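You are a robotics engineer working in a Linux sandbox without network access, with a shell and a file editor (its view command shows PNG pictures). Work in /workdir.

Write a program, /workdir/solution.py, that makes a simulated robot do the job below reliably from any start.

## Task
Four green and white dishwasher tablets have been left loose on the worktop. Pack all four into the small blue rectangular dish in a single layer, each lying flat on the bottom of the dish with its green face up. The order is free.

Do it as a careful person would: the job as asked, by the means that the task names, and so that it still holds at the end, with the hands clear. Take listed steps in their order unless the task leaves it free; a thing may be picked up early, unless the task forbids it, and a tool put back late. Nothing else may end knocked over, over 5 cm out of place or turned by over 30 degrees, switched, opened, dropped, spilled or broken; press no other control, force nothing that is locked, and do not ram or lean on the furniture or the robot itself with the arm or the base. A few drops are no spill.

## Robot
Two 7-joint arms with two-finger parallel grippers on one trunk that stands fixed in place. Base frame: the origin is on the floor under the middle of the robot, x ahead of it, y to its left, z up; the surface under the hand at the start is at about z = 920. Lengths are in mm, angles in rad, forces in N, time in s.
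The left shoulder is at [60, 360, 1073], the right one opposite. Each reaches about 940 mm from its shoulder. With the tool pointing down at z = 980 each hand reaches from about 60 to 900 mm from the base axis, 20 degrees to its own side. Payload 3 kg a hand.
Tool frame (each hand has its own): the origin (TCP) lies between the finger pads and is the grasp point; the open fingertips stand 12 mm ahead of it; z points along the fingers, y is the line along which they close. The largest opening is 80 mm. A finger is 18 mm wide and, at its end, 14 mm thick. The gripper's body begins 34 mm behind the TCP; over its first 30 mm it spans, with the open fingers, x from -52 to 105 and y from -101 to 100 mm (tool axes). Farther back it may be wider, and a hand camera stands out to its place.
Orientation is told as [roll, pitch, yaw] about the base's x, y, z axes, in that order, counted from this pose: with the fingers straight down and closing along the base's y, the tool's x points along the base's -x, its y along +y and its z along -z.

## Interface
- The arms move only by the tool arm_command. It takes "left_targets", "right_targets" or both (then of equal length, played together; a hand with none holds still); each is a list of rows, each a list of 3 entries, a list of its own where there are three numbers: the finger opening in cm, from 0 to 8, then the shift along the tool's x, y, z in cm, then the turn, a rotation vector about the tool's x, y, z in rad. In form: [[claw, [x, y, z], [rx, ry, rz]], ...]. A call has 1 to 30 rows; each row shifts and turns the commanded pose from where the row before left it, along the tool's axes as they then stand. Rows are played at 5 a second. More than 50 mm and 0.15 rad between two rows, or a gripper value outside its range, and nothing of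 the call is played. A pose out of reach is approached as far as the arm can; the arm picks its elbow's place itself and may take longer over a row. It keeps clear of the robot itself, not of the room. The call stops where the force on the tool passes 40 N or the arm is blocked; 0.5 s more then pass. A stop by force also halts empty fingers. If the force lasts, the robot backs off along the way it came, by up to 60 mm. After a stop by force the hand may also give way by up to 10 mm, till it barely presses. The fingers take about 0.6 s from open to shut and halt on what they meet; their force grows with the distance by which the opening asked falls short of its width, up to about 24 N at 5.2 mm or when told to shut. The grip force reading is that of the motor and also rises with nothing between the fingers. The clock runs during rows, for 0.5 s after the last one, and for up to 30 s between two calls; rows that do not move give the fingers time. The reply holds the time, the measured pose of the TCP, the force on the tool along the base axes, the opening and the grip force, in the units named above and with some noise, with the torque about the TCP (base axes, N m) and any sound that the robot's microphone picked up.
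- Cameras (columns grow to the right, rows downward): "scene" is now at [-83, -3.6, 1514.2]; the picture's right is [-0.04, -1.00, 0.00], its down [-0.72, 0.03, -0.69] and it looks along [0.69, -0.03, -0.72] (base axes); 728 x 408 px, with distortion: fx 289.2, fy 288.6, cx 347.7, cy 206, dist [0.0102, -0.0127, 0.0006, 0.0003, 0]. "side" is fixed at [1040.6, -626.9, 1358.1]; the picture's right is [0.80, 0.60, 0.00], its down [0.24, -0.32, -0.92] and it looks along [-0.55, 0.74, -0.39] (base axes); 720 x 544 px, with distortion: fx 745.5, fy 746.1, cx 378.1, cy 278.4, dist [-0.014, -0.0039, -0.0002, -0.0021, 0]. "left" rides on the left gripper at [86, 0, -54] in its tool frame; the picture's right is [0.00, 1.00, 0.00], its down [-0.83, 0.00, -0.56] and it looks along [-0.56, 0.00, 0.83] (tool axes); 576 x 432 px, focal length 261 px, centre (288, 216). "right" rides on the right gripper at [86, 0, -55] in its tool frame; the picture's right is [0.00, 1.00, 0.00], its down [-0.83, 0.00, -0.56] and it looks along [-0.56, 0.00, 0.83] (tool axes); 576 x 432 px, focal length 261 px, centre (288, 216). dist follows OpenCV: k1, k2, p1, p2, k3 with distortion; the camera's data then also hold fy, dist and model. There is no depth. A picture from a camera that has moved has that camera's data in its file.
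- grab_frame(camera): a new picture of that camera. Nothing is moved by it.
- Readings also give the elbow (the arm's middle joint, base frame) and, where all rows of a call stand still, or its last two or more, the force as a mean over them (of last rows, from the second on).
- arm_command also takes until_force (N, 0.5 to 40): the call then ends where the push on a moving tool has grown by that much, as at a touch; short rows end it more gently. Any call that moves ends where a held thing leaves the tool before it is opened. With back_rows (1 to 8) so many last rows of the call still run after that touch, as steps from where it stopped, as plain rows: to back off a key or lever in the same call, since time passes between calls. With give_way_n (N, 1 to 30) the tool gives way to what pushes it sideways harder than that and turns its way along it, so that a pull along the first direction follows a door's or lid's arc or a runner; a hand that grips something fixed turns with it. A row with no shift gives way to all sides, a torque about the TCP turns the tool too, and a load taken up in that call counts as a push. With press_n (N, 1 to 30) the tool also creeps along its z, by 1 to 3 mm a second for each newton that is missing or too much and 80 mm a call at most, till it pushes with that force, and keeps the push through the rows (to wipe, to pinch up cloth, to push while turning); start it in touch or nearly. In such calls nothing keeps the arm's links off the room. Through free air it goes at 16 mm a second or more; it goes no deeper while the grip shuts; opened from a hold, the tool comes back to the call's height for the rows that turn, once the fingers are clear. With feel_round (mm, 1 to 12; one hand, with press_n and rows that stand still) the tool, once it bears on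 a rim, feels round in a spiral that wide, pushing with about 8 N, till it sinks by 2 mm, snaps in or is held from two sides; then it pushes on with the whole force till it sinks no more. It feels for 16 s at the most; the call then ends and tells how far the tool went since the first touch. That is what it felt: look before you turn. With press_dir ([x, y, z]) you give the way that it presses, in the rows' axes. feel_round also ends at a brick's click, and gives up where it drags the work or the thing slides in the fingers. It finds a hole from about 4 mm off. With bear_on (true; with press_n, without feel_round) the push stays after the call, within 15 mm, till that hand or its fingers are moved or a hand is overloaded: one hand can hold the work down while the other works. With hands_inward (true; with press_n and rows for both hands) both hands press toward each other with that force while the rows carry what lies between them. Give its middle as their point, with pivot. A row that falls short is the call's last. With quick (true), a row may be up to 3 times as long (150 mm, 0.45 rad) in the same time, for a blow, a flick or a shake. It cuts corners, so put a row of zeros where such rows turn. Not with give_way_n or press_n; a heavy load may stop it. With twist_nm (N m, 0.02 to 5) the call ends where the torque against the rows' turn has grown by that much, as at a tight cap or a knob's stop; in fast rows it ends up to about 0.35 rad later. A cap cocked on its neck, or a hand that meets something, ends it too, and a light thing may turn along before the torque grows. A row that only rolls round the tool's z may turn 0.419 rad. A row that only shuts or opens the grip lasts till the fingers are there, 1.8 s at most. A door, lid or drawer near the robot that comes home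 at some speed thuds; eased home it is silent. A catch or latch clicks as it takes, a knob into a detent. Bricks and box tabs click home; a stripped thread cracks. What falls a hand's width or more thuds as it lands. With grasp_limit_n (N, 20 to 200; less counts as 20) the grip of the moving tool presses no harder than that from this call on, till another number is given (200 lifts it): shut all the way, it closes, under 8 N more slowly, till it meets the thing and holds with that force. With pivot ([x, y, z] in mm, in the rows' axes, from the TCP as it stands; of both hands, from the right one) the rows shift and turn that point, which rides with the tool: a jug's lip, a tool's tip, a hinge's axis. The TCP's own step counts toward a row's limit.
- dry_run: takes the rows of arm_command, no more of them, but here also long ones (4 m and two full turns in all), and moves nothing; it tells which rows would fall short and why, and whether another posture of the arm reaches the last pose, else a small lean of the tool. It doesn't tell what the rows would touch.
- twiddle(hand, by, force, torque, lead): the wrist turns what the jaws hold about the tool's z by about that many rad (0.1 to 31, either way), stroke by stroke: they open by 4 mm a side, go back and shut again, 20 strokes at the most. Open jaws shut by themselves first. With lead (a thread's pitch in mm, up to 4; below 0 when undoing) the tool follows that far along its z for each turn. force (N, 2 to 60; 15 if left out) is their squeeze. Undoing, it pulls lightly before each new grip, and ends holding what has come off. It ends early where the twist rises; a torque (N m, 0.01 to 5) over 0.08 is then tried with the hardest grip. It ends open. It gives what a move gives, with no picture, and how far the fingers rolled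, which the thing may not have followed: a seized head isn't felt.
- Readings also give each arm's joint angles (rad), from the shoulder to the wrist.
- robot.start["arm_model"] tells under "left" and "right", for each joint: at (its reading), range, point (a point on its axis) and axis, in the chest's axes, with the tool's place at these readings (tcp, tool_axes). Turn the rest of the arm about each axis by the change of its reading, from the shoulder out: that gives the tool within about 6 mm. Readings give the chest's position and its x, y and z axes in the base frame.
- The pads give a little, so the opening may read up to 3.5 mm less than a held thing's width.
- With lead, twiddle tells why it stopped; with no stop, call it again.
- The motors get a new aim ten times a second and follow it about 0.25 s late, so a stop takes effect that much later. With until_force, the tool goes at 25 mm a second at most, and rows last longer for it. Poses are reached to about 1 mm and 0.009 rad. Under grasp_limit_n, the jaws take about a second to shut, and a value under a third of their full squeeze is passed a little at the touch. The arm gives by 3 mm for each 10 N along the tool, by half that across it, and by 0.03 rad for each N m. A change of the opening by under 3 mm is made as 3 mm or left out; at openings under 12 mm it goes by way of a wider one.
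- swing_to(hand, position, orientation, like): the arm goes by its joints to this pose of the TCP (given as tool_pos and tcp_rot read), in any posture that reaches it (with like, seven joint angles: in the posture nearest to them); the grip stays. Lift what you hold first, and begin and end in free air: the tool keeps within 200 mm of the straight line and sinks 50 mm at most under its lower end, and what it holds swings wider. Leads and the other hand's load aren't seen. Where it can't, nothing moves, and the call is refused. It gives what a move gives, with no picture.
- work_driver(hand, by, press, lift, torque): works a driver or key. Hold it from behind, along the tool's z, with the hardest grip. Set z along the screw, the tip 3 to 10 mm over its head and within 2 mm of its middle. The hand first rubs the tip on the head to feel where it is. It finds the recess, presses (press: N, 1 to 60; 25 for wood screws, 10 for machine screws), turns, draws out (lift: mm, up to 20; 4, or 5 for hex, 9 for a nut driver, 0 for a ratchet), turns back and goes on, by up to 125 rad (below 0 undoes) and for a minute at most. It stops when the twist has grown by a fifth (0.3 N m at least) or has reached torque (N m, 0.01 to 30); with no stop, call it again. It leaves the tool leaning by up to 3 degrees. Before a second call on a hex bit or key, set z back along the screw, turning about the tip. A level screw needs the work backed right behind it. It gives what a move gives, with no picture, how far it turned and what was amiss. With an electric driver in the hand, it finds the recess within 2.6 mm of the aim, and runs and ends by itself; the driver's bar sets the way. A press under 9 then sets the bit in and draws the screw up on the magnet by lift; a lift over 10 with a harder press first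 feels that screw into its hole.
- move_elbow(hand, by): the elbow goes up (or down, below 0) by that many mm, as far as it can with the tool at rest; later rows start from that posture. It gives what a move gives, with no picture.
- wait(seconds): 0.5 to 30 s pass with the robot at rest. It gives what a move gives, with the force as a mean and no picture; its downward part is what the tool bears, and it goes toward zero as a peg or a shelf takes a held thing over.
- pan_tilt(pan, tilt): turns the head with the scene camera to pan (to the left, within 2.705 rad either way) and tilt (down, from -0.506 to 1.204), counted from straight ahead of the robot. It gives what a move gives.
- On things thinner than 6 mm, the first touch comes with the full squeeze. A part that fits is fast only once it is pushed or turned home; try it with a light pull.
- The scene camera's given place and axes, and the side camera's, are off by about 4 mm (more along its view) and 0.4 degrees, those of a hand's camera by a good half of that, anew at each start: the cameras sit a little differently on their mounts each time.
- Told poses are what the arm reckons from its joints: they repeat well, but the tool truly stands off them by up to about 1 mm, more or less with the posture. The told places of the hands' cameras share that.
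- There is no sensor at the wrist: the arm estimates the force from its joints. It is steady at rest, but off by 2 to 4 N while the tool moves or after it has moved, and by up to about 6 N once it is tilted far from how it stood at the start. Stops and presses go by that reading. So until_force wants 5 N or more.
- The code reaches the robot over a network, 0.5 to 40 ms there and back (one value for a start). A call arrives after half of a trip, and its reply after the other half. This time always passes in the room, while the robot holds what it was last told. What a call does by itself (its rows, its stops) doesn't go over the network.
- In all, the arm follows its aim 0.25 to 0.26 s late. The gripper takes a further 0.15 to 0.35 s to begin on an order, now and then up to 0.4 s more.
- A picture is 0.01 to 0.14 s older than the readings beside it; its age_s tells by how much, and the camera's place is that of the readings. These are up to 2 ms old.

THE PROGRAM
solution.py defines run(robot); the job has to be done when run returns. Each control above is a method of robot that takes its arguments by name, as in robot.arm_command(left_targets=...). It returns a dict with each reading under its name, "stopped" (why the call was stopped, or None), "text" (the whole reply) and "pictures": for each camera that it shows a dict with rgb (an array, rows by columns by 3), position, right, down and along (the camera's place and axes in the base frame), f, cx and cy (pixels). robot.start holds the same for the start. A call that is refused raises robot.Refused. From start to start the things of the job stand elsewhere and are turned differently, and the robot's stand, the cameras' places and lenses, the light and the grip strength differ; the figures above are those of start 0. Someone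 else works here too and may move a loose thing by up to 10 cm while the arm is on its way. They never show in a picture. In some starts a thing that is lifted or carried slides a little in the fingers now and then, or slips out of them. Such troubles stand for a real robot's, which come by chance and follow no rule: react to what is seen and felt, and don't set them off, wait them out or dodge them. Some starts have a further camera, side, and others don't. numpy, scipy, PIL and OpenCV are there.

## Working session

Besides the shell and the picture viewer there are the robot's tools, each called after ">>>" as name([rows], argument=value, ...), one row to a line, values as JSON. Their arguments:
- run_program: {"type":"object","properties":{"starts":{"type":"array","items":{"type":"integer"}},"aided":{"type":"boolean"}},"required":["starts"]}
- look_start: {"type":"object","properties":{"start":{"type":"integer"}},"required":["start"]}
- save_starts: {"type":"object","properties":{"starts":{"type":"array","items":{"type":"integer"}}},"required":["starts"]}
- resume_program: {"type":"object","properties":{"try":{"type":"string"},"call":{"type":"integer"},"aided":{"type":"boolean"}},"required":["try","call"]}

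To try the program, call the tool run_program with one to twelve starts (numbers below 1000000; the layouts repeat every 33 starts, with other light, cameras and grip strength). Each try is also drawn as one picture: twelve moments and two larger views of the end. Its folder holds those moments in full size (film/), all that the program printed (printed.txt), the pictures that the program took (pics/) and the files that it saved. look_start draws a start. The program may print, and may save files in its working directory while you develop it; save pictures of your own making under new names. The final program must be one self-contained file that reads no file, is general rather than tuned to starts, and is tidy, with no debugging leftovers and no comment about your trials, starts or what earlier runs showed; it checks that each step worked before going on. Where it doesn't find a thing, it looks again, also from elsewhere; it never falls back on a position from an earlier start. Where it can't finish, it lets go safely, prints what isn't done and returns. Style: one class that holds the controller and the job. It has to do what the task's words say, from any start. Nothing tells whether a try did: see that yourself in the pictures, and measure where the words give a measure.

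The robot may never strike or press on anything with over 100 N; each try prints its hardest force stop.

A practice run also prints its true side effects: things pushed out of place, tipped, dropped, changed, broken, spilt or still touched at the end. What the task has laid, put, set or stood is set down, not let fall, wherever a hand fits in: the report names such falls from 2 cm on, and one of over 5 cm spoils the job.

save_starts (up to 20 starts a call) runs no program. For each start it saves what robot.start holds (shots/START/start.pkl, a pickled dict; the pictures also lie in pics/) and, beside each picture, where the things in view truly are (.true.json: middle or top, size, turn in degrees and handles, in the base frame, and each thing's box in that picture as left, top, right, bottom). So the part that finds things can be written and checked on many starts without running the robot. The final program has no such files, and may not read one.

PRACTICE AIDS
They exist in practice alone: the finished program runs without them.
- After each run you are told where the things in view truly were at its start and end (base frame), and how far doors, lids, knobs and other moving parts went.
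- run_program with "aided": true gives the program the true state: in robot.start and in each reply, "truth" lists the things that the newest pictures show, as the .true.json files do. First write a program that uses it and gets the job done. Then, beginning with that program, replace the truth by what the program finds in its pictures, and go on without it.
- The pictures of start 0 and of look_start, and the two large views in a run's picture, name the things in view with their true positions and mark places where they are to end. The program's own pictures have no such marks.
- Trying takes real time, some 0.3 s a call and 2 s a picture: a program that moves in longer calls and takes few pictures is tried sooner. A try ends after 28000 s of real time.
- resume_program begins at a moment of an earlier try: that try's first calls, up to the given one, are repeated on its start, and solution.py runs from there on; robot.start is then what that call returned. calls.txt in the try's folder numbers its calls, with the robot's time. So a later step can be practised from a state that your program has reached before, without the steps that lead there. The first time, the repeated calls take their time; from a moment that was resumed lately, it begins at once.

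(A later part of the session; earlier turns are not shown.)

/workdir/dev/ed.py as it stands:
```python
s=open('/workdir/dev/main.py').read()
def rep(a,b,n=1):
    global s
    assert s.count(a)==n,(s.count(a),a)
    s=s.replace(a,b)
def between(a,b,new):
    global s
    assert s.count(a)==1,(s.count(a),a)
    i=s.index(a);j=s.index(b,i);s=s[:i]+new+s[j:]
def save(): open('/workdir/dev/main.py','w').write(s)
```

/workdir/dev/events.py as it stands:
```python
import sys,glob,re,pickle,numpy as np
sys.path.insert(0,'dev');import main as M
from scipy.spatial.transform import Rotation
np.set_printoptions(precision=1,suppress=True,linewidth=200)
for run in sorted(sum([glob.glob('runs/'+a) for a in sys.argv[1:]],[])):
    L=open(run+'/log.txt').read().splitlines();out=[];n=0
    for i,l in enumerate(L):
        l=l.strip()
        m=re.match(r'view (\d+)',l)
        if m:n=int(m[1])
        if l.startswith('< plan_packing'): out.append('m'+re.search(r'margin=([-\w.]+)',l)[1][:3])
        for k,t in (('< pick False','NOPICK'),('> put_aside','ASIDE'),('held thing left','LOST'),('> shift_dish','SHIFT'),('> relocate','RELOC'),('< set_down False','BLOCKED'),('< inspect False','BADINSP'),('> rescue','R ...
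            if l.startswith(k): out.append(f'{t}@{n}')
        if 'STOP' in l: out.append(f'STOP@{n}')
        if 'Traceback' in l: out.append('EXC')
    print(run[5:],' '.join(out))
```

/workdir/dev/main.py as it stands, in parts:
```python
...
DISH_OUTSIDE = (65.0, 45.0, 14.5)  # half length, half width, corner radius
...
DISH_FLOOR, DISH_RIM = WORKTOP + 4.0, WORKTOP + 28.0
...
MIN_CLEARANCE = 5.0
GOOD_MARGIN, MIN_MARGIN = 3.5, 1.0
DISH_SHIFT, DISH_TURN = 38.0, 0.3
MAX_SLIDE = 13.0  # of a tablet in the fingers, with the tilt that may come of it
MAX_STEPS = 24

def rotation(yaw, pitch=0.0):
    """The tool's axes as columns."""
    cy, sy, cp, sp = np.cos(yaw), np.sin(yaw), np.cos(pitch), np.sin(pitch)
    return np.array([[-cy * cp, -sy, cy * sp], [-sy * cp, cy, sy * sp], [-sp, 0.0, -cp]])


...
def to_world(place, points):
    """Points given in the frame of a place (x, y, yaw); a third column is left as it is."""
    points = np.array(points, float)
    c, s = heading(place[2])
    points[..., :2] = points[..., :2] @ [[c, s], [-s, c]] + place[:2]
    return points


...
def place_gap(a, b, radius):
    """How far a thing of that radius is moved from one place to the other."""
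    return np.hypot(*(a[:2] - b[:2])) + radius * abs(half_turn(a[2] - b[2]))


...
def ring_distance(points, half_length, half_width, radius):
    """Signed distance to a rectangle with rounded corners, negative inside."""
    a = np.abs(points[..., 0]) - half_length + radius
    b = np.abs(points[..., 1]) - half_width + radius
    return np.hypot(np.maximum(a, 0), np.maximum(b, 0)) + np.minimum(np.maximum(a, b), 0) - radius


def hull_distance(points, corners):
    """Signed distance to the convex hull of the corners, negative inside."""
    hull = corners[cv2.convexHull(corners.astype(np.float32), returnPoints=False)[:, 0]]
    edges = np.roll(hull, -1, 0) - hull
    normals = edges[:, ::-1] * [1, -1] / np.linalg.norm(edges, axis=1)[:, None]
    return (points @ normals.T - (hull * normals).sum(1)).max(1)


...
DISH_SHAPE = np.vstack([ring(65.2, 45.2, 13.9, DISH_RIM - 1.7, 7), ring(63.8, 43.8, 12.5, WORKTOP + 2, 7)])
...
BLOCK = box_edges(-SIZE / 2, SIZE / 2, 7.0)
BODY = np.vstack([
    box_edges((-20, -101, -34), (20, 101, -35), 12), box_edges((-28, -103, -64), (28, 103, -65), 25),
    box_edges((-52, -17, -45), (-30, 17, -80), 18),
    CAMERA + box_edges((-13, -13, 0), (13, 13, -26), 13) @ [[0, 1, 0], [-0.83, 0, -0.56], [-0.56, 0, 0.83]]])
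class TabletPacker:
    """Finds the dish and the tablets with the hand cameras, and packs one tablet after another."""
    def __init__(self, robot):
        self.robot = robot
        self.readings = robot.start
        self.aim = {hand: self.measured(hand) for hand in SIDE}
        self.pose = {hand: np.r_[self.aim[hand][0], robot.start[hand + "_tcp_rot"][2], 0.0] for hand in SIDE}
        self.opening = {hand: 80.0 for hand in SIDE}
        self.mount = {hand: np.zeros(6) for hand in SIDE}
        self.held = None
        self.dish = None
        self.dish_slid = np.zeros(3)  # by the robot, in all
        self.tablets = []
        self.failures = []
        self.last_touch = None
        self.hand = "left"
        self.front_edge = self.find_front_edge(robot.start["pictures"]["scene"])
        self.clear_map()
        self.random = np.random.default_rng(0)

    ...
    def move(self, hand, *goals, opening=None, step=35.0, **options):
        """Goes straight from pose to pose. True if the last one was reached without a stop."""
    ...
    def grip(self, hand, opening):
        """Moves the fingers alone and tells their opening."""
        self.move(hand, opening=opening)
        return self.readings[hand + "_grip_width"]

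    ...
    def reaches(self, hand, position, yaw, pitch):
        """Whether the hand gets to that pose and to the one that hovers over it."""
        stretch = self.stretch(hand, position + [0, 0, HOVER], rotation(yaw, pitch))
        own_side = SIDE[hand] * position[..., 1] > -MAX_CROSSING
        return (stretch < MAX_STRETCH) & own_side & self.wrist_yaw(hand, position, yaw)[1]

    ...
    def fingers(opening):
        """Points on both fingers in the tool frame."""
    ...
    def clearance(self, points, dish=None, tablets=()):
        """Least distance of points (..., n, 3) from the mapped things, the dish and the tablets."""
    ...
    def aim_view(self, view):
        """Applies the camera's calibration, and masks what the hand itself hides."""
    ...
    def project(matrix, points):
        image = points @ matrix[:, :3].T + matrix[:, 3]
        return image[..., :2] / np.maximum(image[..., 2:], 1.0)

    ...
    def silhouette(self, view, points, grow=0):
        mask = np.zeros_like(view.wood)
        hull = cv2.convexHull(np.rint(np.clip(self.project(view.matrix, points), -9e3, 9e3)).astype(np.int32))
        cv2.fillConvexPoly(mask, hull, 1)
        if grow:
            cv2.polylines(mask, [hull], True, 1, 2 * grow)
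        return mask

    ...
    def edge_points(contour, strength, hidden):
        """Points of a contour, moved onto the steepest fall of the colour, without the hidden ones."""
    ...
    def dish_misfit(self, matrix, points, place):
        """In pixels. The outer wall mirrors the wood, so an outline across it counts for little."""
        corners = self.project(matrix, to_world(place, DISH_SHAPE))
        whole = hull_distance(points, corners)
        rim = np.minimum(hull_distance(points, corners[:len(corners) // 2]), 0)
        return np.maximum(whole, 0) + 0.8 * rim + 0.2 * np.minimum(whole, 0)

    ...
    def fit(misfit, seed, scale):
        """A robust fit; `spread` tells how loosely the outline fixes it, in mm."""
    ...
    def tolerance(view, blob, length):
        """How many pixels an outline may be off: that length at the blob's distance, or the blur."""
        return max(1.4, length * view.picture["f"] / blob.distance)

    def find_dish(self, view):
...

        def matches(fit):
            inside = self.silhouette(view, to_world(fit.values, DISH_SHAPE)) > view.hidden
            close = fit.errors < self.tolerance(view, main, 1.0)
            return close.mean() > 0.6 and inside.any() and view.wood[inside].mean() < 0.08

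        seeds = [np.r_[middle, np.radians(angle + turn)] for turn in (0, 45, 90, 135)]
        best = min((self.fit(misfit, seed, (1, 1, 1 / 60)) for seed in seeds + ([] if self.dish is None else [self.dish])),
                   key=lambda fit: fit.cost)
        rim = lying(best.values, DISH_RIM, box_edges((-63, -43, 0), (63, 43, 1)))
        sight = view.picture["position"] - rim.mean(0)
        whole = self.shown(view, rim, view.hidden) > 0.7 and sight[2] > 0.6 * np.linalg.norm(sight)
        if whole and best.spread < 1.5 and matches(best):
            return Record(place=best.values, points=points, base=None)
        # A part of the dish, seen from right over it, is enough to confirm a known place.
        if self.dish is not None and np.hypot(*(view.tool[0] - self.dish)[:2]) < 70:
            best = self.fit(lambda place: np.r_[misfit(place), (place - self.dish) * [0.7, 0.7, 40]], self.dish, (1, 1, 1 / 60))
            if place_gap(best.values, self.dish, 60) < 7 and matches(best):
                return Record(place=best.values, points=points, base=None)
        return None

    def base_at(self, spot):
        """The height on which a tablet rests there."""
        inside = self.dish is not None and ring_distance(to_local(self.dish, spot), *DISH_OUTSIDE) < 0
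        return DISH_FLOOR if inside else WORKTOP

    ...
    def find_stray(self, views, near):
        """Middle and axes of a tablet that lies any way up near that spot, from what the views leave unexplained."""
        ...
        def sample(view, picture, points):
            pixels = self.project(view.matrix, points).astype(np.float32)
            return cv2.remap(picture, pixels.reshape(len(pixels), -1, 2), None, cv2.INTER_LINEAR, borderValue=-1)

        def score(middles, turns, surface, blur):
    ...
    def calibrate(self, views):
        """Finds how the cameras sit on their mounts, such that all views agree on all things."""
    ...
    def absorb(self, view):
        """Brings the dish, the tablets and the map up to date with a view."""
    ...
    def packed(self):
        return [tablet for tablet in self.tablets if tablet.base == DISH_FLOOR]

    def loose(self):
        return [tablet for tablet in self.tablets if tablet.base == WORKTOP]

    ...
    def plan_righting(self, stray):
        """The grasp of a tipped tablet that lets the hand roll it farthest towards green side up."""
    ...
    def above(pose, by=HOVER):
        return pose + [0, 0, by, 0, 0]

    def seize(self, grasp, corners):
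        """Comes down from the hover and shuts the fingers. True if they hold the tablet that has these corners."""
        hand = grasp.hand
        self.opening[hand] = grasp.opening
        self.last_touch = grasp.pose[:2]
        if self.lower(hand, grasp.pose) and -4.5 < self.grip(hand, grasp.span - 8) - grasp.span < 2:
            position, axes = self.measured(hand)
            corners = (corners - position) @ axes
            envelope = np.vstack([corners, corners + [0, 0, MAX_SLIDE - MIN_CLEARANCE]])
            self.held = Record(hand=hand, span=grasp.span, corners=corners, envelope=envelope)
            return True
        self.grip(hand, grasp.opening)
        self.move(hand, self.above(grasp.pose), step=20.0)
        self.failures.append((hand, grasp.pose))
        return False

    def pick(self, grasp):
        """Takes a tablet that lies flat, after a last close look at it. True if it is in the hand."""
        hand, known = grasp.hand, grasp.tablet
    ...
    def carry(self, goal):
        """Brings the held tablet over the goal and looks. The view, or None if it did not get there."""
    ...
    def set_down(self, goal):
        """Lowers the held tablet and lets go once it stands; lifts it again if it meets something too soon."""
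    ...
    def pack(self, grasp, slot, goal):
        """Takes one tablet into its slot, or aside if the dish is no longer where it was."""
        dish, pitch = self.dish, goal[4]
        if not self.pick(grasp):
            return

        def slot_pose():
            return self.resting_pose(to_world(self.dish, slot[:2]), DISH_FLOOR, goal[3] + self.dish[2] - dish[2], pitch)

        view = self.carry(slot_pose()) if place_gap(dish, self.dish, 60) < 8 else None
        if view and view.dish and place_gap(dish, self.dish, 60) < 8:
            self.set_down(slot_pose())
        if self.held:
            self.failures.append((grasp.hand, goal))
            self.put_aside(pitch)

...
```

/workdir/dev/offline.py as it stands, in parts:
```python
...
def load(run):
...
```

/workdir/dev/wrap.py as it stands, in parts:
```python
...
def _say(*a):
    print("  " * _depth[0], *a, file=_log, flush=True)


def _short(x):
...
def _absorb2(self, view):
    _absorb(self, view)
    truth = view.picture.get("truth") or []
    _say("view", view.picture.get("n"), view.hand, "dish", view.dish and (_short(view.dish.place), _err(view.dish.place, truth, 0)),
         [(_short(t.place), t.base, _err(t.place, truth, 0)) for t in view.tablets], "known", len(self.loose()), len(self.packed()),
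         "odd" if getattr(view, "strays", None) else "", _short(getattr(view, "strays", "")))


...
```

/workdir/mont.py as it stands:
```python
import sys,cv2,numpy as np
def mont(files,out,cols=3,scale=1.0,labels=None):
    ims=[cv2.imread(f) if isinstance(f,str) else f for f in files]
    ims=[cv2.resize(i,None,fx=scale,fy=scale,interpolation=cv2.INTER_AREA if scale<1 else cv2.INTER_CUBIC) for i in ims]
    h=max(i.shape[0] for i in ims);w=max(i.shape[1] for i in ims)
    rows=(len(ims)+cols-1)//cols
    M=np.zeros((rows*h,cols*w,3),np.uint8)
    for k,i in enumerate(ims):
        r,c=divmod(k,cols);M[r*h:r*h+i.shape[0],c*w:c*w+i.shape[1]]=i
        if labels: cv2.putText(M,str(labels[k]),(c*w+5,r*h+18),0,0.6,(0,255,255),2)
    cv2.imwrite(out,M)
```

View /tmp/a.png

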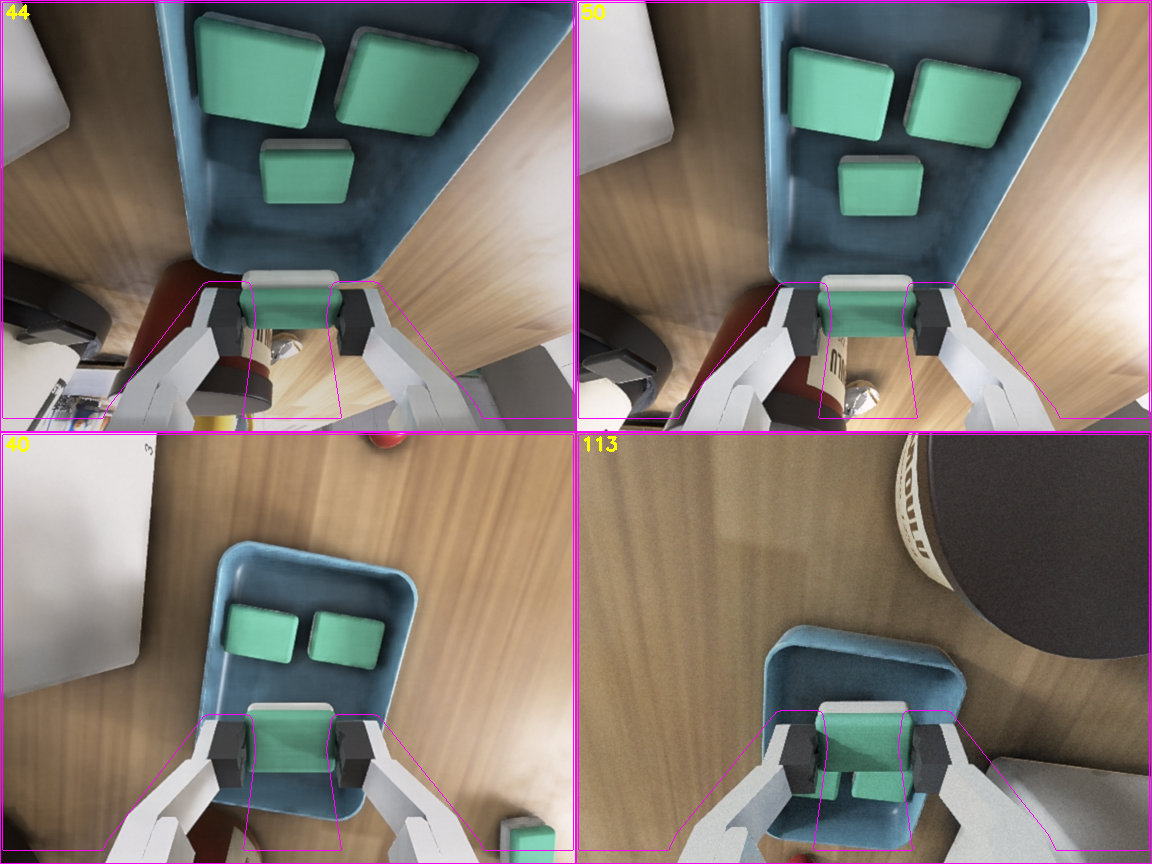

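```bash
cd /workdir; cat > /tmp/t.py <<'EOF'
import sys;sys.path.insert(0,'dev')
from offline import *
from mont import mont
P,views,truth=load('runs/011_start123')
P.calibrate(views[:8]);print(P.mount)
ims=[]
for k in (44,50,56,62):
    view=views[k+1];P.dish=np.array([716.6,-30.5,1.57])
    pos,ax=view.tool
    P.held=NS(hand=view.hand,envelope=np.vstack([M.BLOCK[:,[1,0,2]]+[0,0,d] for d in (8,16)]))
    P.aim_view(view)
    blobs = P.blobs(view, view.blue, M.DISH_RIM - 8, 150, 620)
    print([(int(b.area),b.middle) for b in blobs])
    main=max(blobs,key=lambda b:b.area)
    hidden = view.hidden | cv2.dilate(view.green, np.ones((7, 7)))
    points = np.vstack([P.edge_points(blob.contour, view.blueness, hidden) for blob in blobs]);n=len(points)
    points = points[M.hull_distance(points, points) > -3]
    best = P.fit(lambda place: np.r_[P.dish_misfit(view.matrix,points,place), (place - P.dish) * [0.7, 0.7, 40]], P.dish, (1, 1, 1 / 60))
    inside = P.silhouette(view, M.to_world(best.values, M.DISH_SHAPE)) > view.hidden
    print(n,len(points),best.values,P.tolerance(view,main,1.0),np.percentile(best.errors,[30,60,80]),view.wood[inside].mean())
    im=view.picture['rgb'][...,::-1].copy()
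    cv2.drawContours(im,cv2.findContours(P.silhouette(view, M.to_world(best.values, M.DISH_SHAPE)),0,1)[0],-1,(0,255,255))
    for p in points: cv2.circle(im,tuple(p.astype(int).tolist()),2,(0,0,255),-1)
    ims.append(im)
mont(ims[:2],'/tmp/a.png',2,1.0)
EOF
python3 /tmp/t.py
```

```text
{'left': array([-0.5, -0.3,  5.5,  1.9, -1.6, -0.8]), 'right': array([-0.9,  0.2,  2.1,  2.1, -0.5,  2.3])}
[(10949, array([714.7, -41.5]))]
71 71 [715.3 -31.8   1.6] 2.8840339382564126 [0.2 3.  5.6] 0.00525916743889377
[(10539, array([715.8, -42.2]))]
71 71 [715.5 -28.3   1.6] 2.5969691006853677 [0.2 3.3 5.2] 0.012864703487583118
[(10921, array([714.8, -42.4]))]
71 71 [715.  -32.5   1.6] 2.894100377381176 [0.1 3.8 7. ] 0.007202123733676178
[(10669, array([715.6, -42.4]))]
71 71 [715.4 -28.7   1.6] 2.6004840094979165 [0.2 2.9 4.4] 0.009598721975522582
```

View /tmp/a.png

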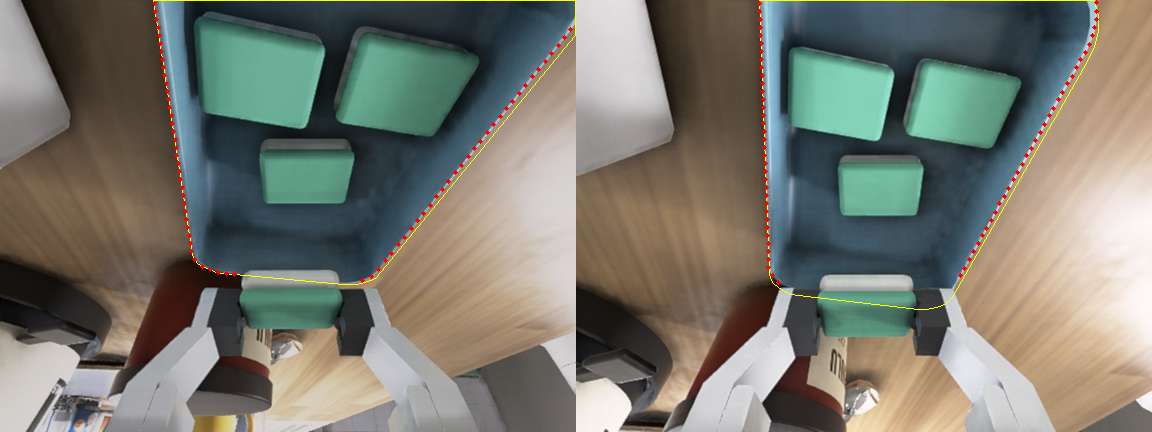

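```bash
cd /workdir; cat > /tmp/e.py <<'EOF'
exec(open('/workdir/dev/ed.py').read())
rep("""        def matches(fit):
            inside = self.silhouette(view, to_world(fit.values, DISH_SHAPE)) > view.hidden
            close = fit.errors < self.tolerance(view, main, 1.0)
""", """        def matches(fit, slack):
            inside = self.silhouette(view, to_world(fit.values, DISH_SHAPE)) > view.hidden
            close = fit.errors < self.tolerance(view, main, slack)
""")
rep("best.spread < 1.5 and matches(best):", "best.spread < 1.5 and matches(best, 1.0):")
rep("""< 7 and matches(best):
                return Record(place=best.values, points=points, base=None)
""", """< 7 and matches(best, 2.2):
                return Record(place=(best.values + self.dish) / 2, points=points, base=None)
""")
rep("""        view = self.carry(slot_pose()) if place_gap(dish, self.dish, 60) < 8 else None
        if view and view.dish and place_gap(dish, self.dish, 60) < 8:
            self.set_down(slot_pose())
""", """        for height in (0, 50):
            view = self.carry(self.above(slot_pose(), height)) if place_gap(dish, self.dish, 60) < 8 else None
            if view is None or view.dish:
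                break
        if view and view.dish and place_gap(dish, self.dish, 60) < 8:
            self.set_down(slot_pose())
""")
rep("""        self.failures.append((hand, grasp.pose))
        return False

    def still_held""", """        self.failures.append((hand, grasp.pose))
        self.last_touch = known.place[:2]
        return False

    def still_held""")
rep("MAX_STEPS = 24", "MAX_STEPS = 40")
rep("GOOD_MARGIN, MIN_MARGIN = 3.5, 1.0", "GOOD_MARGIN, MIN_MARGIN = 3.0, 1.0")
s=s.replace("last_touch","last_spot")
save()
EOF
python3 /tmp/e.py; cat > dev/sab.py <<'EOF'


# ---- development only: drop tablets over the dish on purpose to test the recovery
_set_down = TabletPacker.set_down


def _sab(self, goal):
    if not hasattr(self, "sab"):
        self.sab = np.random.default_rng(int(abs(self.robot.start["pictures"]["scene"]["position"][0]) * 1000))
        self.drops = 0
    hand = self.held.hand
    if self.base_at(goal[:2]) == DISH_FLOOR and self.drops < DROPS and self.sab.random() < 0.25 + 0.2 * len(self.packed()):
        for _ in range(200):
            local = self.sab.uniform(-1, 1, 2) * [72, 52]
            spot = to_world(self.dish, local)
            edge = ring_distance(local, *DISH_OUTSIDE)
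            pose = np.r_[spot, self.pose[hand][2:]]
            pts = pose[:3] + np.vstack([BODY, self.fingers(50)]) @ rotation(*pose[3:]).T
            if np.hypot(*(spot - goal[:2])) < 75 and self.clearance(pts, self.dish) > 6 and self.reaches(hand, pose[:3], *pose[3:]):
                self.drops += 1
                _say("SABOTAGE", local.round(0), round(edge))
                self.move(hand, pose)
                self.grip(hand, self.held.span + 12)
                self.held, self.last_spot = None, self.pose[hand][:2]
                return
    return _set_down(self, goal)


TabletPacker.set_down = _sab
DROPS = 3
EOF
cat > dev/mks.sh <<'EOF'
#!/bin/sh
cd /workdir; cat dev/main.py dev/wrap.py dev/${1:-sab}.py > solution.py; python3 -c "import ast;ast.parse(open('solution.py').read())"
EOF
chmod +x dev/mks.sh; dev/mks.sh
python3 - <<'EOF'
s=open('/workdir/dev/events.py').read()
s=s.replace("('< pick False','NOPICK'),","('< pick False','NOPICK'),('SABOTAGE','**SAB'),")
s=s.replace("if 'STOP' in l: out.append(f'STOP@{n}')","if 'STOP' in l: out.append(('slip' if 'left the tool' in l else 'touch' if 'as was asked' in l else 'STOP')+f'@{n}')")
open('/workdir/dev/events.py','w').write(s)
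s=open('/workdir/dev/wrap.py').read()
s=s.replace('''         "odd" if getattr(view, "strays", None) else "", _short(getattr(view, "strays", "")))''','''         )
    odd = [(t["centre"], t.get("tilt"), t.get("yaw")) for t in truth if t["name"] == "dishwasher tablet" and "centre" in t and (t.get("tilt", 0) > 4 or t["centre"][2] > 932.5) and not self.held]
    if odd and odd != getattr(self, "_odd", None):
        _say("TRUE odd", odd)
        self._odd = odd''')
open('/workdir/dev/wrap.py','w').write(s)
EOF
dev/mks.sh
```

```text
(no output)
```

>>> run_program(starts=[127,128,129,130,131], aided=true)

```text
start 127: the program ran to its end; ended at 122 s after 80 calls; force stops 0; side effects: tablet tipped; picture: runs/012_start127/film.png
truly, at the start (base frame, mm): dishwasher tablet middle [583.0, 176.0, 927.0], turned -22.0 degrees; tablet dish top [745.0, 25.0, 924.0], turned 89.0 degrees; dishwasher tablet middle [607.0, 49.0, 927.0], turned 26.0 degrees; dishwasher tablet middle [643.0, -123.0, 927.0], turned -94.0 degrees; dishwasher tablet middle [670.0, -200.0, 927.0], turned 104.0 degrees; spoon middle [748.0, 310.0, 929.0], turned -97.0 degrees; coffee tin lid middle [805.0, 155.0, 988.0], turned -90.0 degrees; dish brush middle [750.0, -230.0, 940.0], turned -88.0 degrees; ground coffee tin middle [805.0, 155.0, 955.0], turned -90.0 degrees; teaspoon middle [815.0, 325.0, 927.0], turned -76.0 degrees; tablet dish middle [745.0, 25.0, 934.0], turned 89.0 degrees; right hot plate heat dial middle [843.0, -320.0, 963.0], turned to 210.0 degrees (shut 210.0, open 0.0); kettle switch middle [893.0, 157.0, 958.0], turned to 0.0 degrees (shut 0.0, open 14.0); mug middle [798.0, 475.0, 967.0], turned 155.0 degrees; left hot plate heat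 dial middle [843.0, -90.0, 963.0], turned to 210.0 degrees (shut 210.0, open 0.0); kettle lid middle [991.0, 209.0, 1135.0], turned to -0.0 degrees (shut 0.0, open 82.0)
truly, at the end (base frame, mm): dishwasher tablet middle [570.0, 90.0, 932.0], turned -8.0 degrees; tablet dish top [745.0, 25.0, 924.0], turned 89.0 degrees; dishwasher tablet middle [667.0, -1.0, 927.0], turned 37.0 degrees; dishwasher tablet middle [643.0, -123.0, 927.0], turned -94.0 degrees; dishwasher tablet middle [670.0, -200.0, 927.0], turned 104.0 degrees; tablet dish middle [745.0, 25.0, 934.0], turned 89.0 degrees; coffee tin lid middle [805.0, 155.0, 988.0], turned -90.0 degrees; ground coffee tin middle [805.0, 155.0, 955.0], turned -90.0 degrees; spoon middle [748.0, 310.0, 929.0], turned -97.0 degrees; kettle switch middle [893.0, 157.0, 958.0], turned to 0.0 degrees (shut 0.0, open 14.0); left hot plate heat dial middle [843.0, -90.0, 963.0], turned to 210.0 degrees (shut 210.0, open 0.0); dish brush middle [750.0, -230.0, 940.0], turned -88.0 degrees; kettle middle [990.0, 182.0, 1034.0], turned -90.0 degrees; kettle lid middle [991.0, 209.0, 1135.0], turned to -0.0 degrees (shut 0.0, open 82.0); top drawer middle [714.0, 343.0, 724.0], slid to 0.0 (shut 0.0, open 585.0); kitchen scale tare button middle [899.0, 380.0, 939.0], slid to -0.0 (shut 0.0, open 2.0)
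truly, parts that move: right hot plate heat dial turns from 210 (shut) to 0 (open) degrees: 210 at the start, 210 to 210 on the way, 210 at the end; kettle switch turns from 0 (shut) to 14 (open) degrees: 0 at the start, 0 to 0 on the way, 0 at the end; left hot plate heat dial turns from 210 (shut) to 0 (open) degrees: 210 at the start, 210 to 210 on the way, 210 at the end; kettle lid turns from 0 (shut) to 82 (open) degrees: -0 at the start, -0 to -0 on the way, -0 at the end; kitchen scale tare button slides from 0 (shut) to 2 (open) mm: -0 at the start, -0 to -0 on the way, -0 at the end; store cupboard drawer slides from 0 (shut) to 585 (open) mm: 0 at the start, 0 to 0 on the way, 0 at the end; top drawer slides from 0 (shut) to 585 (open) mm: 0 at the start, 0 to 0 on the way, 0 at the end
EXCEPTION pictures), (0, 0), 6), spots)[:, 0]
                      ~~~~~~^^^^^^^^^^^^^^^^^^^^^^^^^^^^^^^^^^^^^^^^^^^^^^^^^^^^^^^^^^^^^^^^^
  File "solution.py", line 615, in sample
    return cv2.remap(picture, pixels.reshape(len(pixels), -1, 2), None, cv2.INTER_LINEAR, borderValue=-1)
           ~~~~~~~~~^^^^^^^^^^^^^^^^^^^^^^^^^^^^^^^^^^^^^^^^^^^^^^^^^^^^^^^^^^^^^^^^^^^^^^^^^^^^^^^^^^^^^
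cv2.error: OpenCV(4.12.0) /io/opencv/modules/imgproc/src/imgwarp.cpp:1713: error: (-215:Assertion failed) dst.cols < SHRT_MAX && dst.rows < SHRT_MAX && src.cols < SHRT_MAX && src.rows < SHRT_MAX in function 'remap'

start 128: the program ran to its end; ended at 105 s after 56 calls; force stops 0; side effects: tablet tipped; picture: runs/012_start128/film.png
truly, at the start (base frame, mm): dishwasher tablet middle [586.0, 124.0, 927.0], turned -112.0 degrees; tablet dish top [802.0, 7.0, 924.0], turned -69.0 degrees; dishwasher tablet middle [700.0, 68.0, 927.0], turned 98.0 degrees; dishwasher tablet middle [686.0, -28.0, 927.0], turned -30.0 degrees; dishwasher tablet middle [717.0, -244.0, 927.0], turned -109.0 degrees; spoon middle [798.0, 310.0, 929.0], turned -97.0 degrees; coffee tin lid middle [855.0, 155.0, 988.0], turned -90.0 degrees; ground coffee tin middle [855.0, 155.0, 955.0], turned -90.0 degrees; dish brush middle [800.0, -230.0, 940.0], turned -88.0 degrees; teaspoon middle [865.0, 325.0, 927.0], turned -76.0 degrees; tablet dish middle [802.0, 7.0, 934.0], turned -69.0 degrees; mug middle [848.0, 475.0, 967.0], turned 155.0 degrees
truly, at the end (base frame, mm): dishwasher tablet middle [693.0, 12.0, 927.0], turned -24.0 degrees; tablet dish top [802.0, 7.0, 924.0], turned -69.0 degrees; dishwasher tablet middle [700.0, 68.0, 927.0], turned 98.0 degrees; dishwasher tablet middle [793.0, -22.0, 931.0], turned 22.0 degrees; dishwasher tablet middle [717.0, -244.0, 927.0], turned -109.0 degrees; tablet dish middle [802.0, 7.0, 934.0], turned -69.0 degrees; coffee tin lid middle [855.0, 155.0, 988.0], turned -90.0 degrees; left hot plate heat dial middle [893.0, -90.0, 963.0], turned to 210.0 degrees (shut 210.0, open 0.0); ground coffee tin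 middle [855.0, 155.0, 955.0], turned -90.0 degrees; kettle switch middle [943.0, 157.0, 958.0], turned to 0.0 degrees (shut 0.0, open 14.0); dish brush middle [800.0, -230.0, 940.0], turned -88.0 degrees; spoon middle [798.0, 310.0, 929.0], turned -97.0 degrees; kettle middle [1040.0, 181.0, 1034.0], turned -90.0 degrees; teaspoon middle [865.0, 325.0, 927.0], turned -76.0 degrees; kettle lid middle [1041.0, 209.0, 1135.0], turned to -0.0 degrees (shut 0.0, open 82.0); hot plate middle [1035.0, -205.0, 962.0], turned -90.0 degrees
truly, parts that move: left hot plate heat dial turns from 210 (shut) to 0 (open) degrees: 210 at the start, 210 to 210 on the way, 210 at the end; kettle switch turns from 0 (shut) to 14 (open) degrees: 0 at the start, 0 to 0 on the way, 0 at the end; right hot plate heat dial turns from 210 (shut) to 0 (open) degrees: 210 at the start, 210 to 210 on the way, 210 at the end; kettle lid turns from 0 (shut) to 82 (open) degrees: -0 at the start, -0 to -0 on the way, -0 at the end; store cupboard drawer slides from 0 (shut) to 585 (open) mm: 0 at the start, 0 to 0 on the way, 0 at the end; top drawer slides from 0 (shut) to 585 (open) mm: 0 at the start, 0 to 0 on the way, 0 at the end
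EXCEPTION pictures), (0, 0), 6), spots)[:, 0]
                      ~~~~~~^^^^^^^^^^^^^^^^^^^^^^^^^^^^^^^^^^^^^^^^^^^^^^^^^^^^^^^^^^^^^^^^^
  File "solution.py", line 615, in sample
    return cv2.remap(picture, pixels.reshape(len(pixels), -1, 2), None, cv2.INTER_LINEAR, borderValue=-1)
           ~~~~~~~~~^^^^^^^^^^^^^^^^^^^^^^^^^^^^^^^^^^^^^^^^^^^^^^^^^^^^^^^^^^^^^^^^^^^^^^^^^^^^^^^^^^^^^
cv2.error: OpenCV(4.12.0) /io/opencv/modules/imgproc/src/imgwarp.cpp:1713: error: (-215:Assertion failed) dst.cols < SHRT_MAX && dst.rows < SHRT_MAX && src.cols < SHRT_MAX && src.rows < SHRT_MAX in function 'remap'

start 129: the program ran to its end; ended at 194 s after 101 calls; force stops 0; side effects: none; picture: runs/012_start129/film.png
truly, at the start (base frame, mm): dishwasher tablet middle [479.0, 61.0, 927.0], turned 11.0 degrees; tablet dish top [715.0, -30.0, 924.0], turned -90.0 degrees; dishwasher tablet middle [635.0, -73.0, 927.0], turned -36.0 degrees; dishwasher tablet middle [520.0, -132.0, 927.0], turned -6.0 degrees; dishwasher tablet middle [415.0, -259.0, 927.0], turned 140.0 degrees; coffee tin lid middle [755.0, 105.0, 988.0], turned -90.0 degrees; ground coffee tin middle [755.0, 105.0, 955.0], turned -90.0 degrees; spoon middle [698.0, 260.0, 929.0], turned -97.0 degrees; kettle lid middle [941.0, 159.0, 1135.0], turned to -0.0 degrees (shut 0.0, open 82.0); teaspoon middle [765.0, 275.0, 927.0], turned -76.0 degrees; dish brush middle [700.0, -280.0, 940.0], turned -88.0 degrees; kettle switch middle [843.0, 107.0, 958.0], turned to 0.0 degrees (shut 0.0, open 14.0); tablet dish middle [715.0, -30.0, 934.0], turned -90.0 degrees; kettle middle [940.0, 131.0, 1034.0], turned -90.0 degrees; mug middle [748.0, 425.0, 967.0], turned 155.0 degrees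; kitchen scale tare button middle [849.0, 330.0, 939.0], slid to -0.0 (shut 0.0, open 2.0)
truly, at the end (base frame, mm): dishwasher tablet middle [700.0, -41.0, 931.0], turned -3.0 degrees; tablet dish top [715.0, -30.0, 924.0], turned -90.0 degrees; dishwasher tablet middle [693.0, -72.0, 931.0], turned -2.0 degrees; dishwasher tablet middle [740.0, -52.0, 931.0], turned -90.0 degrees; dishwasher tablet middle [716.0, 13.0, 931.0], turned -169.0 degrees; tumbler middle [705.0, 545.0, 966.0], turned -90.0 degrees; dish brush middle [700.0, -280.0, 940.0], turned -88.0 degrees; mug middle [748.0, 425.0, 967.0], turned 155.0 degrees; spoon middle [698.0, 260.0, 929.0], turned -97.0 degrees; espresso cup middle [755.0, 640.0, 948.0], turned -140.0 degrees
truly, parts that move: kettle lid turns from 0 (shut) to 82 (open) degrees: -0 at the start, -0 to -0 on the way, -0 at the end; kettle switch turns from 0 (shut) to 14 (open) degrees: 0 at the start, 0 to 0 on the way, 0 at the end; kitchen scale tare button slides from 0 (shut) to 2 (open) mm: -0 at the start, -0 to -0 on the way, -0 at the end; right hot plate heat dial turns from 210 (shut) to 0 (open) degrees: 210 at the start, 210 to 210 on the way, 210 at the end; left hot plate heat dial turns from 210 (shut) to 0 (open) degrees: 210 at the start, 210 to 210 on the way, 210 at the end; store cupboard drawer slides from 0 (shut) to 585 (open) mm: 0 at the start, 0 to 0 on the way, 0 at the end; top drawer slides from 0 (shut) to 585 (open) mm: 0 at the start, 0 to 0 on the way, 0 at the end
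All four tablets lie flat in the dish, green face up.

start 130: the program ran to its end; ended at 157 s after 86 calls; force stops 0; side effects: tablet tipped; tablet was dropped, not set down; picture: runs/012_start130/film.png
truly, at the start (base frame, mm): dishwasher tablet middle [561.0, 133.0, 927.0], turned -60.0 degrees; tablet dish top [724.0, 12.0, 924.0], turned -114.0 degrees; dishwasher tablet middle [602.0, 15.0, 927.0], turned 100.0 degrees; dishwasher tablet middle [602.0, -38.0, 927.0], turned 68.0 degrees; dishwasher tablet middle [597.0, -176.0, 927.0], turned -13.0 degrees; spoon middle [748.0, 310.0, 929.0], turned -97.0 degrees; dish brush middle [750.0, -230.0, 940.0], turned -88.0 degrees; coffee tin lid middle [805.0, 155.0, 988.0], turned -90.0 degrees; ground coffee tin middle [805.0, 155.0, 955.0], turned -90.0 degrees; right hot plate heat dial middle [843.0, -320.0, 963.0], turned to 210.0 degrees (shut 210.0, open 0.0); left hot plate heat dial middle [843.0, -90.0, 963.0], turned to 210.0 degrees (shut 210.0, open 0.0); teaspoon middle [815.0, 325.0, 927.0], turned -76.0 degrees; tablet dish middle [724.0, 12.0, 934.0], turned -114.0 degrees; mug middle [798.0, 475.0, 967.0], turned 155.0 degrees; kettle switch middle [893.0, 157.0, 958.0], turned to 0.0 degrees (shut 0.0, open 14.0); kitchen scale tare button middle [899.0, 380.0, 939.0], slid to -0.0 (shut 0.0, open 2.0)
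truly, at the end (base frame, mm): dishwasher tablet middle [701.0, 14.0, 931.0], turned -114.0 degrees; tablet dish top [724.0, 12.0, 924.0], turned -114.0 degrees; dishwasher tablet middle [735.0, -3.0, 931.0], turned 156.0 degrees; dishwasher tablet middle [747.0, 42.0, 936.0], turned 144.0 degrees; dishwasher tablet middle [681.0, -133.0, 927.0], turned 175.0 degrees; tablet dish middle [724.0, 12.0, 934.0], turned -114.0 degrees; coffee tin lid middle [805.0, 155.0, 988.0], turned -90.0 degrees; left hot plate heat dial middle [843.0, -90.0, 963.0], turned to 210.0 degrees (shut 210.0, open 0.0); ground coffee tin middle [805.0, 155.0, 955.0], turned -90.0 degrees; spoon middle [748.0, 310.0, 929.0], turned -97.0 degrees; kettle middle [990.0, 181.0, 1034.0], turned -90.0 degrees; dish brush middle [750.0, -230.0, 940.0], turned -88.0 degrees; teaspoon middle [815.0, 325.0, 927.0], turned -76.0 degrees; kettle lid middle [991.0, 209.0, 1135.0], turned to -0.0 degrees (shut 0.0, open 82.0); kettle base middle [990.0, 213.0, 931.0], turned -90.0 degrees; hot plate middle [985.0, -205.0, 962.0], turned -90.0 degrees
truly, parts that move: right hot plate heat dial turns from 210 (shut) to 0 (open) degrees: 210 at the start, 210 to 210 on the way, 210 at the end; left hot plate heat dial turns from 210 (shut) to 0 (open) degrees: 210 at the start, 210 to 210 on the way, 210 at the end; kettle switch turns from 0 (shut) to 14 (open) degrees: 0 at the start, 0 to 0 on the way, 0 at the end; kitchen scale tare button slides from 0 (shut) to 2 (open) mm: -0 at the start, -0 to -0 on the way, -0 at the end; store cupboard drawer slides from 0 (shut) to 585 (open) mm: 0 at the start, 0 to 0 on the way, 0 at the end; kettle lid turns from 0 (shut) to 82 (open) degrees: -0 at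 the start, -0 to -0 on the way, -0 at the end; top drawer slides from 0 (shut) to 585 (open) mm: 0 at the start, 0 to 0 on the way, 0 at the end
EXCEPTION pictures), (0, 0), 6), spots)[:, 0]
                      ~~~~~~^^^^^^^^^^^^^^^^^^^^^^^^^^^^^^^^^^^^^^^^^^^^^^^^^^^^^^^^^^^^^^^^^
  File "solution.py", line 615, in sample
    return cv2.remap(picture, pixels.reshape(len(pixels), -1, 2), None, cv2.INTER_LINEAR, borderValue=-1)
           ~~~~~~~~~^^^^^^^^^^^^^^^^^^^^^^^^^^^^^^^^^^^^^^^^^^^^^^^^^^^^^^^^^^^^^^^^^^^^^^^^^^^^^^^^^^^^^
cv2.error: OpenCV(4.12.0) /io/opencv/modules/imgproc/src/imgwarp.cpp:1713: error: (-215:Assertion failed) dst.cols < SHRT_MAX && dst.rows < SHRT_MAX && src.cols < SHRT_MAX && src.rows < SHRT_MAX in function 'remap'

start 131: the program ran to its end; ended at 164 s after 84 calls; force stops 0; side effects: tablet tipped; picture: runs/012_start131/film.png
truly, at the start (base frame, mm): dishwasher tablet middle [625.0, 130.0, 927.0], turned -113.0 degrees; tablet dish top [758.0, 13.0, 924.0], turned -19.0 degrees; dishwasher tablet middle [648.0, 26.0, 927.0], turned 118.0 degrees; dishwasher tablet middle [679.0, -116.0, 927.0], turned 16.0 degrees; dishwasher tablet middle [675.0, -214.0, 927.0], turned 39.0 degrees; coffee tin lid middle [805.0, 155.0, 988.0], turned -90.0 degrees; spoon middle [748.0, 310.0, 929.0], turned -97.0 degrees; ground coffee tin middle [805.0, 155.0, 955.0], turned -90.0 degrees; teaspoon middle [815.0, 325.0, 927.0], turned -76.0 degrees; dish brush middle [750.0, -230.0, 940.0], turned -88.0 degrees; kettle lid middle [991.0, 209.0, 1135.0], turned to -0.0 degrees (shut 0.0, open 82.0); kettle switch middle [893.0, 157.0, 958.0], turned to 0.0 degrees (shut 0.0, open 14.0); mug middle [798.0, 475.0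, 967.0], turned 155.0 degrees; tablet dish middle [758.0, 13.0, 934.0], turned -19.0 degrees; kitchen scale tare button middle [899.0, 380.0, 939.0], slid to -0.0 (shut 0.0, open 2.0); kettle middle [990.0, 181.0, 1034.0], turned -90.0 degrees
truly, at the end (base frame, mm): dishwasher tablet middle [765.0, -19.0, 931.0], turned -109.0 degrees; tablet dish top [725.0, -6.0, 924.0], turned -19.0 degrees; dishwasher tablet middle [704.0, -5.0, 931.0], turned 60.0 degrees; dishwasher tablet middle [695.0, -51.0, 932.0], turned -19.0 degrees; dishwasher tablet middle [675.0, -214.0, 927.0], turned 39.0 degrees; tablet dish middle [725.0, -6.0, 934.0], turned -19.0 degrees; left hot plate heat dial middle [843.0, -90.0, 963.0], turned to 210.0 degrees (shut 210.0, open 0.0); dish brush middle [750.0, -230.0, 940.0], turned -88.0 degrees; coffee tin lid middle [805.0, 155.0, 988.0], turned -90.0 degrees; ground coffee tin middle [805.0, 155.0, 955.0], turned -90.0 degrees; kettle switch middle [893.0, 157.0, 958.0], turned to 0.0 degrees (shut 0.0, open 14.0); right hot plate heat dial middle [843.0, -320.0, 963.0], turned to 210.0 degrees (shut 210.0, open 0.0); hot plate middle [985.0, -205.0, 962.0], turned -90.0 degrees; store cupboard drawer middle [714.0, -182.0, 723.0], slid to 0.0 (shut 0.0, open 585.0); spoon middle [748.0, 310.0, 929.0], turned -97.0 degrees; kettle middle [990.0, 181.0, 1034.0], turned -90.0 degrees
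truly, parts that move: kettle lid turns from 0 (shut) to 82 (open) degrees: -0 at the start, -0 to -0 on the way, -0 at the end; kettle switch turns from 0 (shut) to 14 (open) degrees: 0 at the start, 0 to 0 on the way, 0 at the end; kitchen scale tare button slides from 0 (shut) to 2 (open) mm: -0 at the start, -0 to -0 on the way, -0 at the end; right hot plate heat dial turns from 210 (shut) to 0 (open) degrees: 210 at the start, 210 to 210 on the way, 210 at the end; left hot plate heat dial turns from 210 (shut) to 0 (open) degrees: 210 at the start, 210 to 210 on the way, 210 at the end; store cupboard drawer slides from 0 (shut) to 585 (open) mm: 0 at the start, 0 to 0 on the way, 0 at the end; top drawer slides from 0 (shut) to 585 (open) mm: 0 at the start, 0 to 0 on the way, 0 at the end
EXCEPTION pictures), (0, 0), 6), spots)[:, 0]
                      ~~~~~~^^^^^^^^^^^^^^^^^^^^^^^^^^^^^^^^^^^^^^^^^^^^^^^^^^^^^^^^^^^^^^^^^
  File "solution.py", line 615, in sample
    return cv2.remap(picture, pixels.reshape(len(pixels), -1, 2), None, cv2.INTER_LINEAR, borderValue=-1)
           ~~~~~~~~~^^^^^^^^^^^^^^^^^^^^^^^^^^^^^^^^^^^^^^^^^^^^^^^^^^^^^^^^^^^^^^^^^^^^^^^^^^^^^^^^^^^^^
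cv2.error: OpenCV(4.12.0) /io/opencv/modules/imgproc/src/imgwarp.cpp:1713: error: (-215:Assertion failed) dst.cols < SHRT_MAX && dst.rows < SHRT_MAX && src.cols < SHRT_MAX && src.rows < SHRT_MAX in function 'remap'
```

```bash
cd /workdir; cat > /tmp/e.py <<'EOF'
exec(open('/workdir/dev/ed.py').read())
rep("""            pixels = self.project(view.matrix, points).astype(np.float32)
            return cv2.remap(picture, pixels.reshape(len(pixels), -1, 2), None, cv2.INTER_LINEAR, borderValue=-1)
""", """            columns, rows = np.moveaxis(self.project(view.matrix, points), -1, 0)
            return ndimage.map_coordinates(picture, [rows, columns], order=1, cval=-0.2)
""")
save()
EOF
python3 /tmp/e.py; cat > dev/stray.py <<'EOF'
"""replay a run's views and, at each find_stray in its log, fit and draw"""
import sys,re;sys.path.insert(0,'/workdir/dev')
from offline import *
from mont import mont
from itertools import product
def cases(run):
    L=open(run+'/log.txt').read().splitlines();n=0;spot=None;out=[]
    for l in L:
        l=l.strip();m=re.match(r'view (\d+)',l)
        if m:n=int(m[1])
        if l.startswith('> examine'): spot=np.array([float(x) for x in re.findall(r'-?\d+\.?\d*',l.split('[[')[1])[:2]])
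        if l.startswith('> find_stray'): out.append((n,spot))
    return out
def state(run,upto):
    P,views,_=load(run);P.calibrate(views[:8])
    for v in views[:upto+2]: P.aim_view(v)
    for v in views[:8]+views[upto-4:upto+2]: P.absorb(v)
    a,b=views[upto-4:upto-2]
    P.tablets=P.loose()+[x for x in a.tablets if x.base==M.DISH_FLOOR and any(M.place_gap(x.place,y.place,8)<3 for y in b.tablets)]
    truth=pickle.load(open(glob.glob(f'{run}/snap{upto:03d}*')[0],'rb')).get('truth',[])
    return P,views[upto-2:upto+2],[t for t in truth if t['name']=='dishwasher tablet']
def draw(P,views,s,spot):
    ims=[]
    for v in views:
        im=v.picture['rgb'][...,::-1].copy();c=P.project(v.matrix,np.r_[s.middle if s else np.r_[spot,930]])
        x0,y0=int(np.clip(c[0]-60,0,456)),int(np.clip(c[1]-60,0,312));im=cv2.resize(im[y0:y0+120,x0:x0+120],None,fx=2.5,fy=2.5,interpolation=cv2.INTER_CUBIC)
        if s:
            C=np.array(list(product((-1,1),repeat=3)));p=(P.project(v.matrix,s.middle+C*M.SIZE/2@s.axes.T)-[x0,y0]+.5)*2.5
            for i in range(8):
                for j in range(i):
                    if (C[i]!=C[j]).sum()==1: cv2.line(im,tuple(p[i].astype(int).tolist()),tuple(p[j].astype(int).tolist()),(0,255,255) if C[i,2]+C[j,2]==2 else (0,0,255),1)
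        ims.append(im)
    return ims
if __name__=='__main__':
    ims=[]
    for a in sys.argv[1:]:
        run,*ks=a.split(':');run='runs/'+run
        for n,spot in cases(run):
            if ks and str(n) not in ks: continue
            P,views,truth=state(run,n);t=time.time();s=P.find_stray(views,spot)
            T=s and truth and min(truth,key=lambda t:np.linalg.norm(t.get('centre',[0,0,0])-s.middle))
            print(run,n,len(P.tablets),s and (s.middle,round(np.degrees(np.arccos(s.axes[2,2])))),'true',T and (T['centre'],T.get('tilt')),round(time.time()-t,1))
            if s: 
                g=P.plan_righting(s);print('   ',g and (g.hand,g.pose,g.span,round(g.opening),g.end_pitch,round(g.cost,2)))
            ims+=draw(P,views,s,spot)
    mont(ims,'/tmp/a.png',4,1.0)
EOF
python3 dev/events.py '012*'; grep -h "SABOT\|TRUE" runs/012*/log.txt | cut -c1-150; python3 dev/stray.py 012_start127 012_start128 012_start130 012_start131
```

```text
012_start127 survey@0 m3.8 **SAB@10 exam@12 RESCUE@16 DRAG@16 touch@16 exam@18 RESCUE@22 ASIDE@22 exam@26 EXC
012_start128 survey@0 m4.5 m4.0 **SAB@14 exam@16 EXC
012_start129 survey@0 m4.3 m3.8 NOPICK@13 m3.8 **SAB@17 m4.3 m4.3 RELOC@23 ASIDE@24 m4.3 **SAB@30
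012_start130 survey@0 m5.8 m4.9 m4.9 **SAB@19 m4.9 **SAB@23 exam@25 EXC
012_start131 survey@0 m4.0 m4.0 **SAB@14 m0.2 SHIFT@16 m1.5 **SAB@21 exam@23 EXC
 SABOTAGE [61. 45.] 3
   TRUE odd [([738.0, 118.0, 932.0], 90, -9.0)]
   TRUE odd [([725.0, 127.0, 932.0], 90, -8.0)]
     TRUE odd [([570.0, 90.0, 932.0], 90, -8.0)]
 SABOTAGE [24. 46.] 1
   TRUE odd [([693.0, 12.0, 927.0], 180, -24.0)]
 SABOTAGE [-24.  -8.] -37
 SABOTAGE [-46.  40.] -5
 SABOTAGE [-71. -51.] 14
 SABOTAGE [6. 4.] -41
   TRUE odd [([747.0, 42.0, 936.0], 90, 144.0)]
 SABOTAGE [ 33. -25.] -20
 SABOTAGE [19. 47.] 2
   TRUE odd [([695.0, -51.0, 932.0], 90, -19.0)]
runs/012_start127 16 3 (array([737.5, 115.5, 931.8]), 86) true ([738.0, 118.0, 932.0], 90) 2.1
    ('left', array([728.2, 117. , 937.4,  -3.3,  -0.8]), np.float64(13.0), 21, np.float64(-0.75), np.float64(3.47))
runs/012_start127 22 3 (array([724.6, 124.9, 932. ]), 87) true ([725.0, 127.0, 932.0], 90) 2.0
    ('left', array([721.8, 125.2, 937.5,  -3.3,  -0.6]), np.float64(13.0), 28, np.float64(-0.6), np.float64(2.64))
runs/012_start127 30 3 (array([569.6,  88.2, 931.9]), 85) true ([570.0, 90.0, 932.0], 90) 2.1
    ('left', array([569.9,  90.6, 937.3,  -1.7,   0.5]), np.float64(35.0), 49, np.float64(-0.75), np.float64(0.31))
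runs/012_start128 20 3 (array([694.4,  10.7, 928.1]), 172) true ([693.0, 12.0, 927.0], 180) 2.0
    ('left', array([693.1,   7.6, 937.4,  -2. ,  -0.8]), np.float64(35.0), 51, np.float64(0.5), np.float64(2.0))
runs/012_start130 29 3 (array([747.9,  40.8, 936. ]), 87) true ([747.0, 42.0, 936.0], 90) 2.1
    None
runs/012_start131 27 3 None true None 2.3
```

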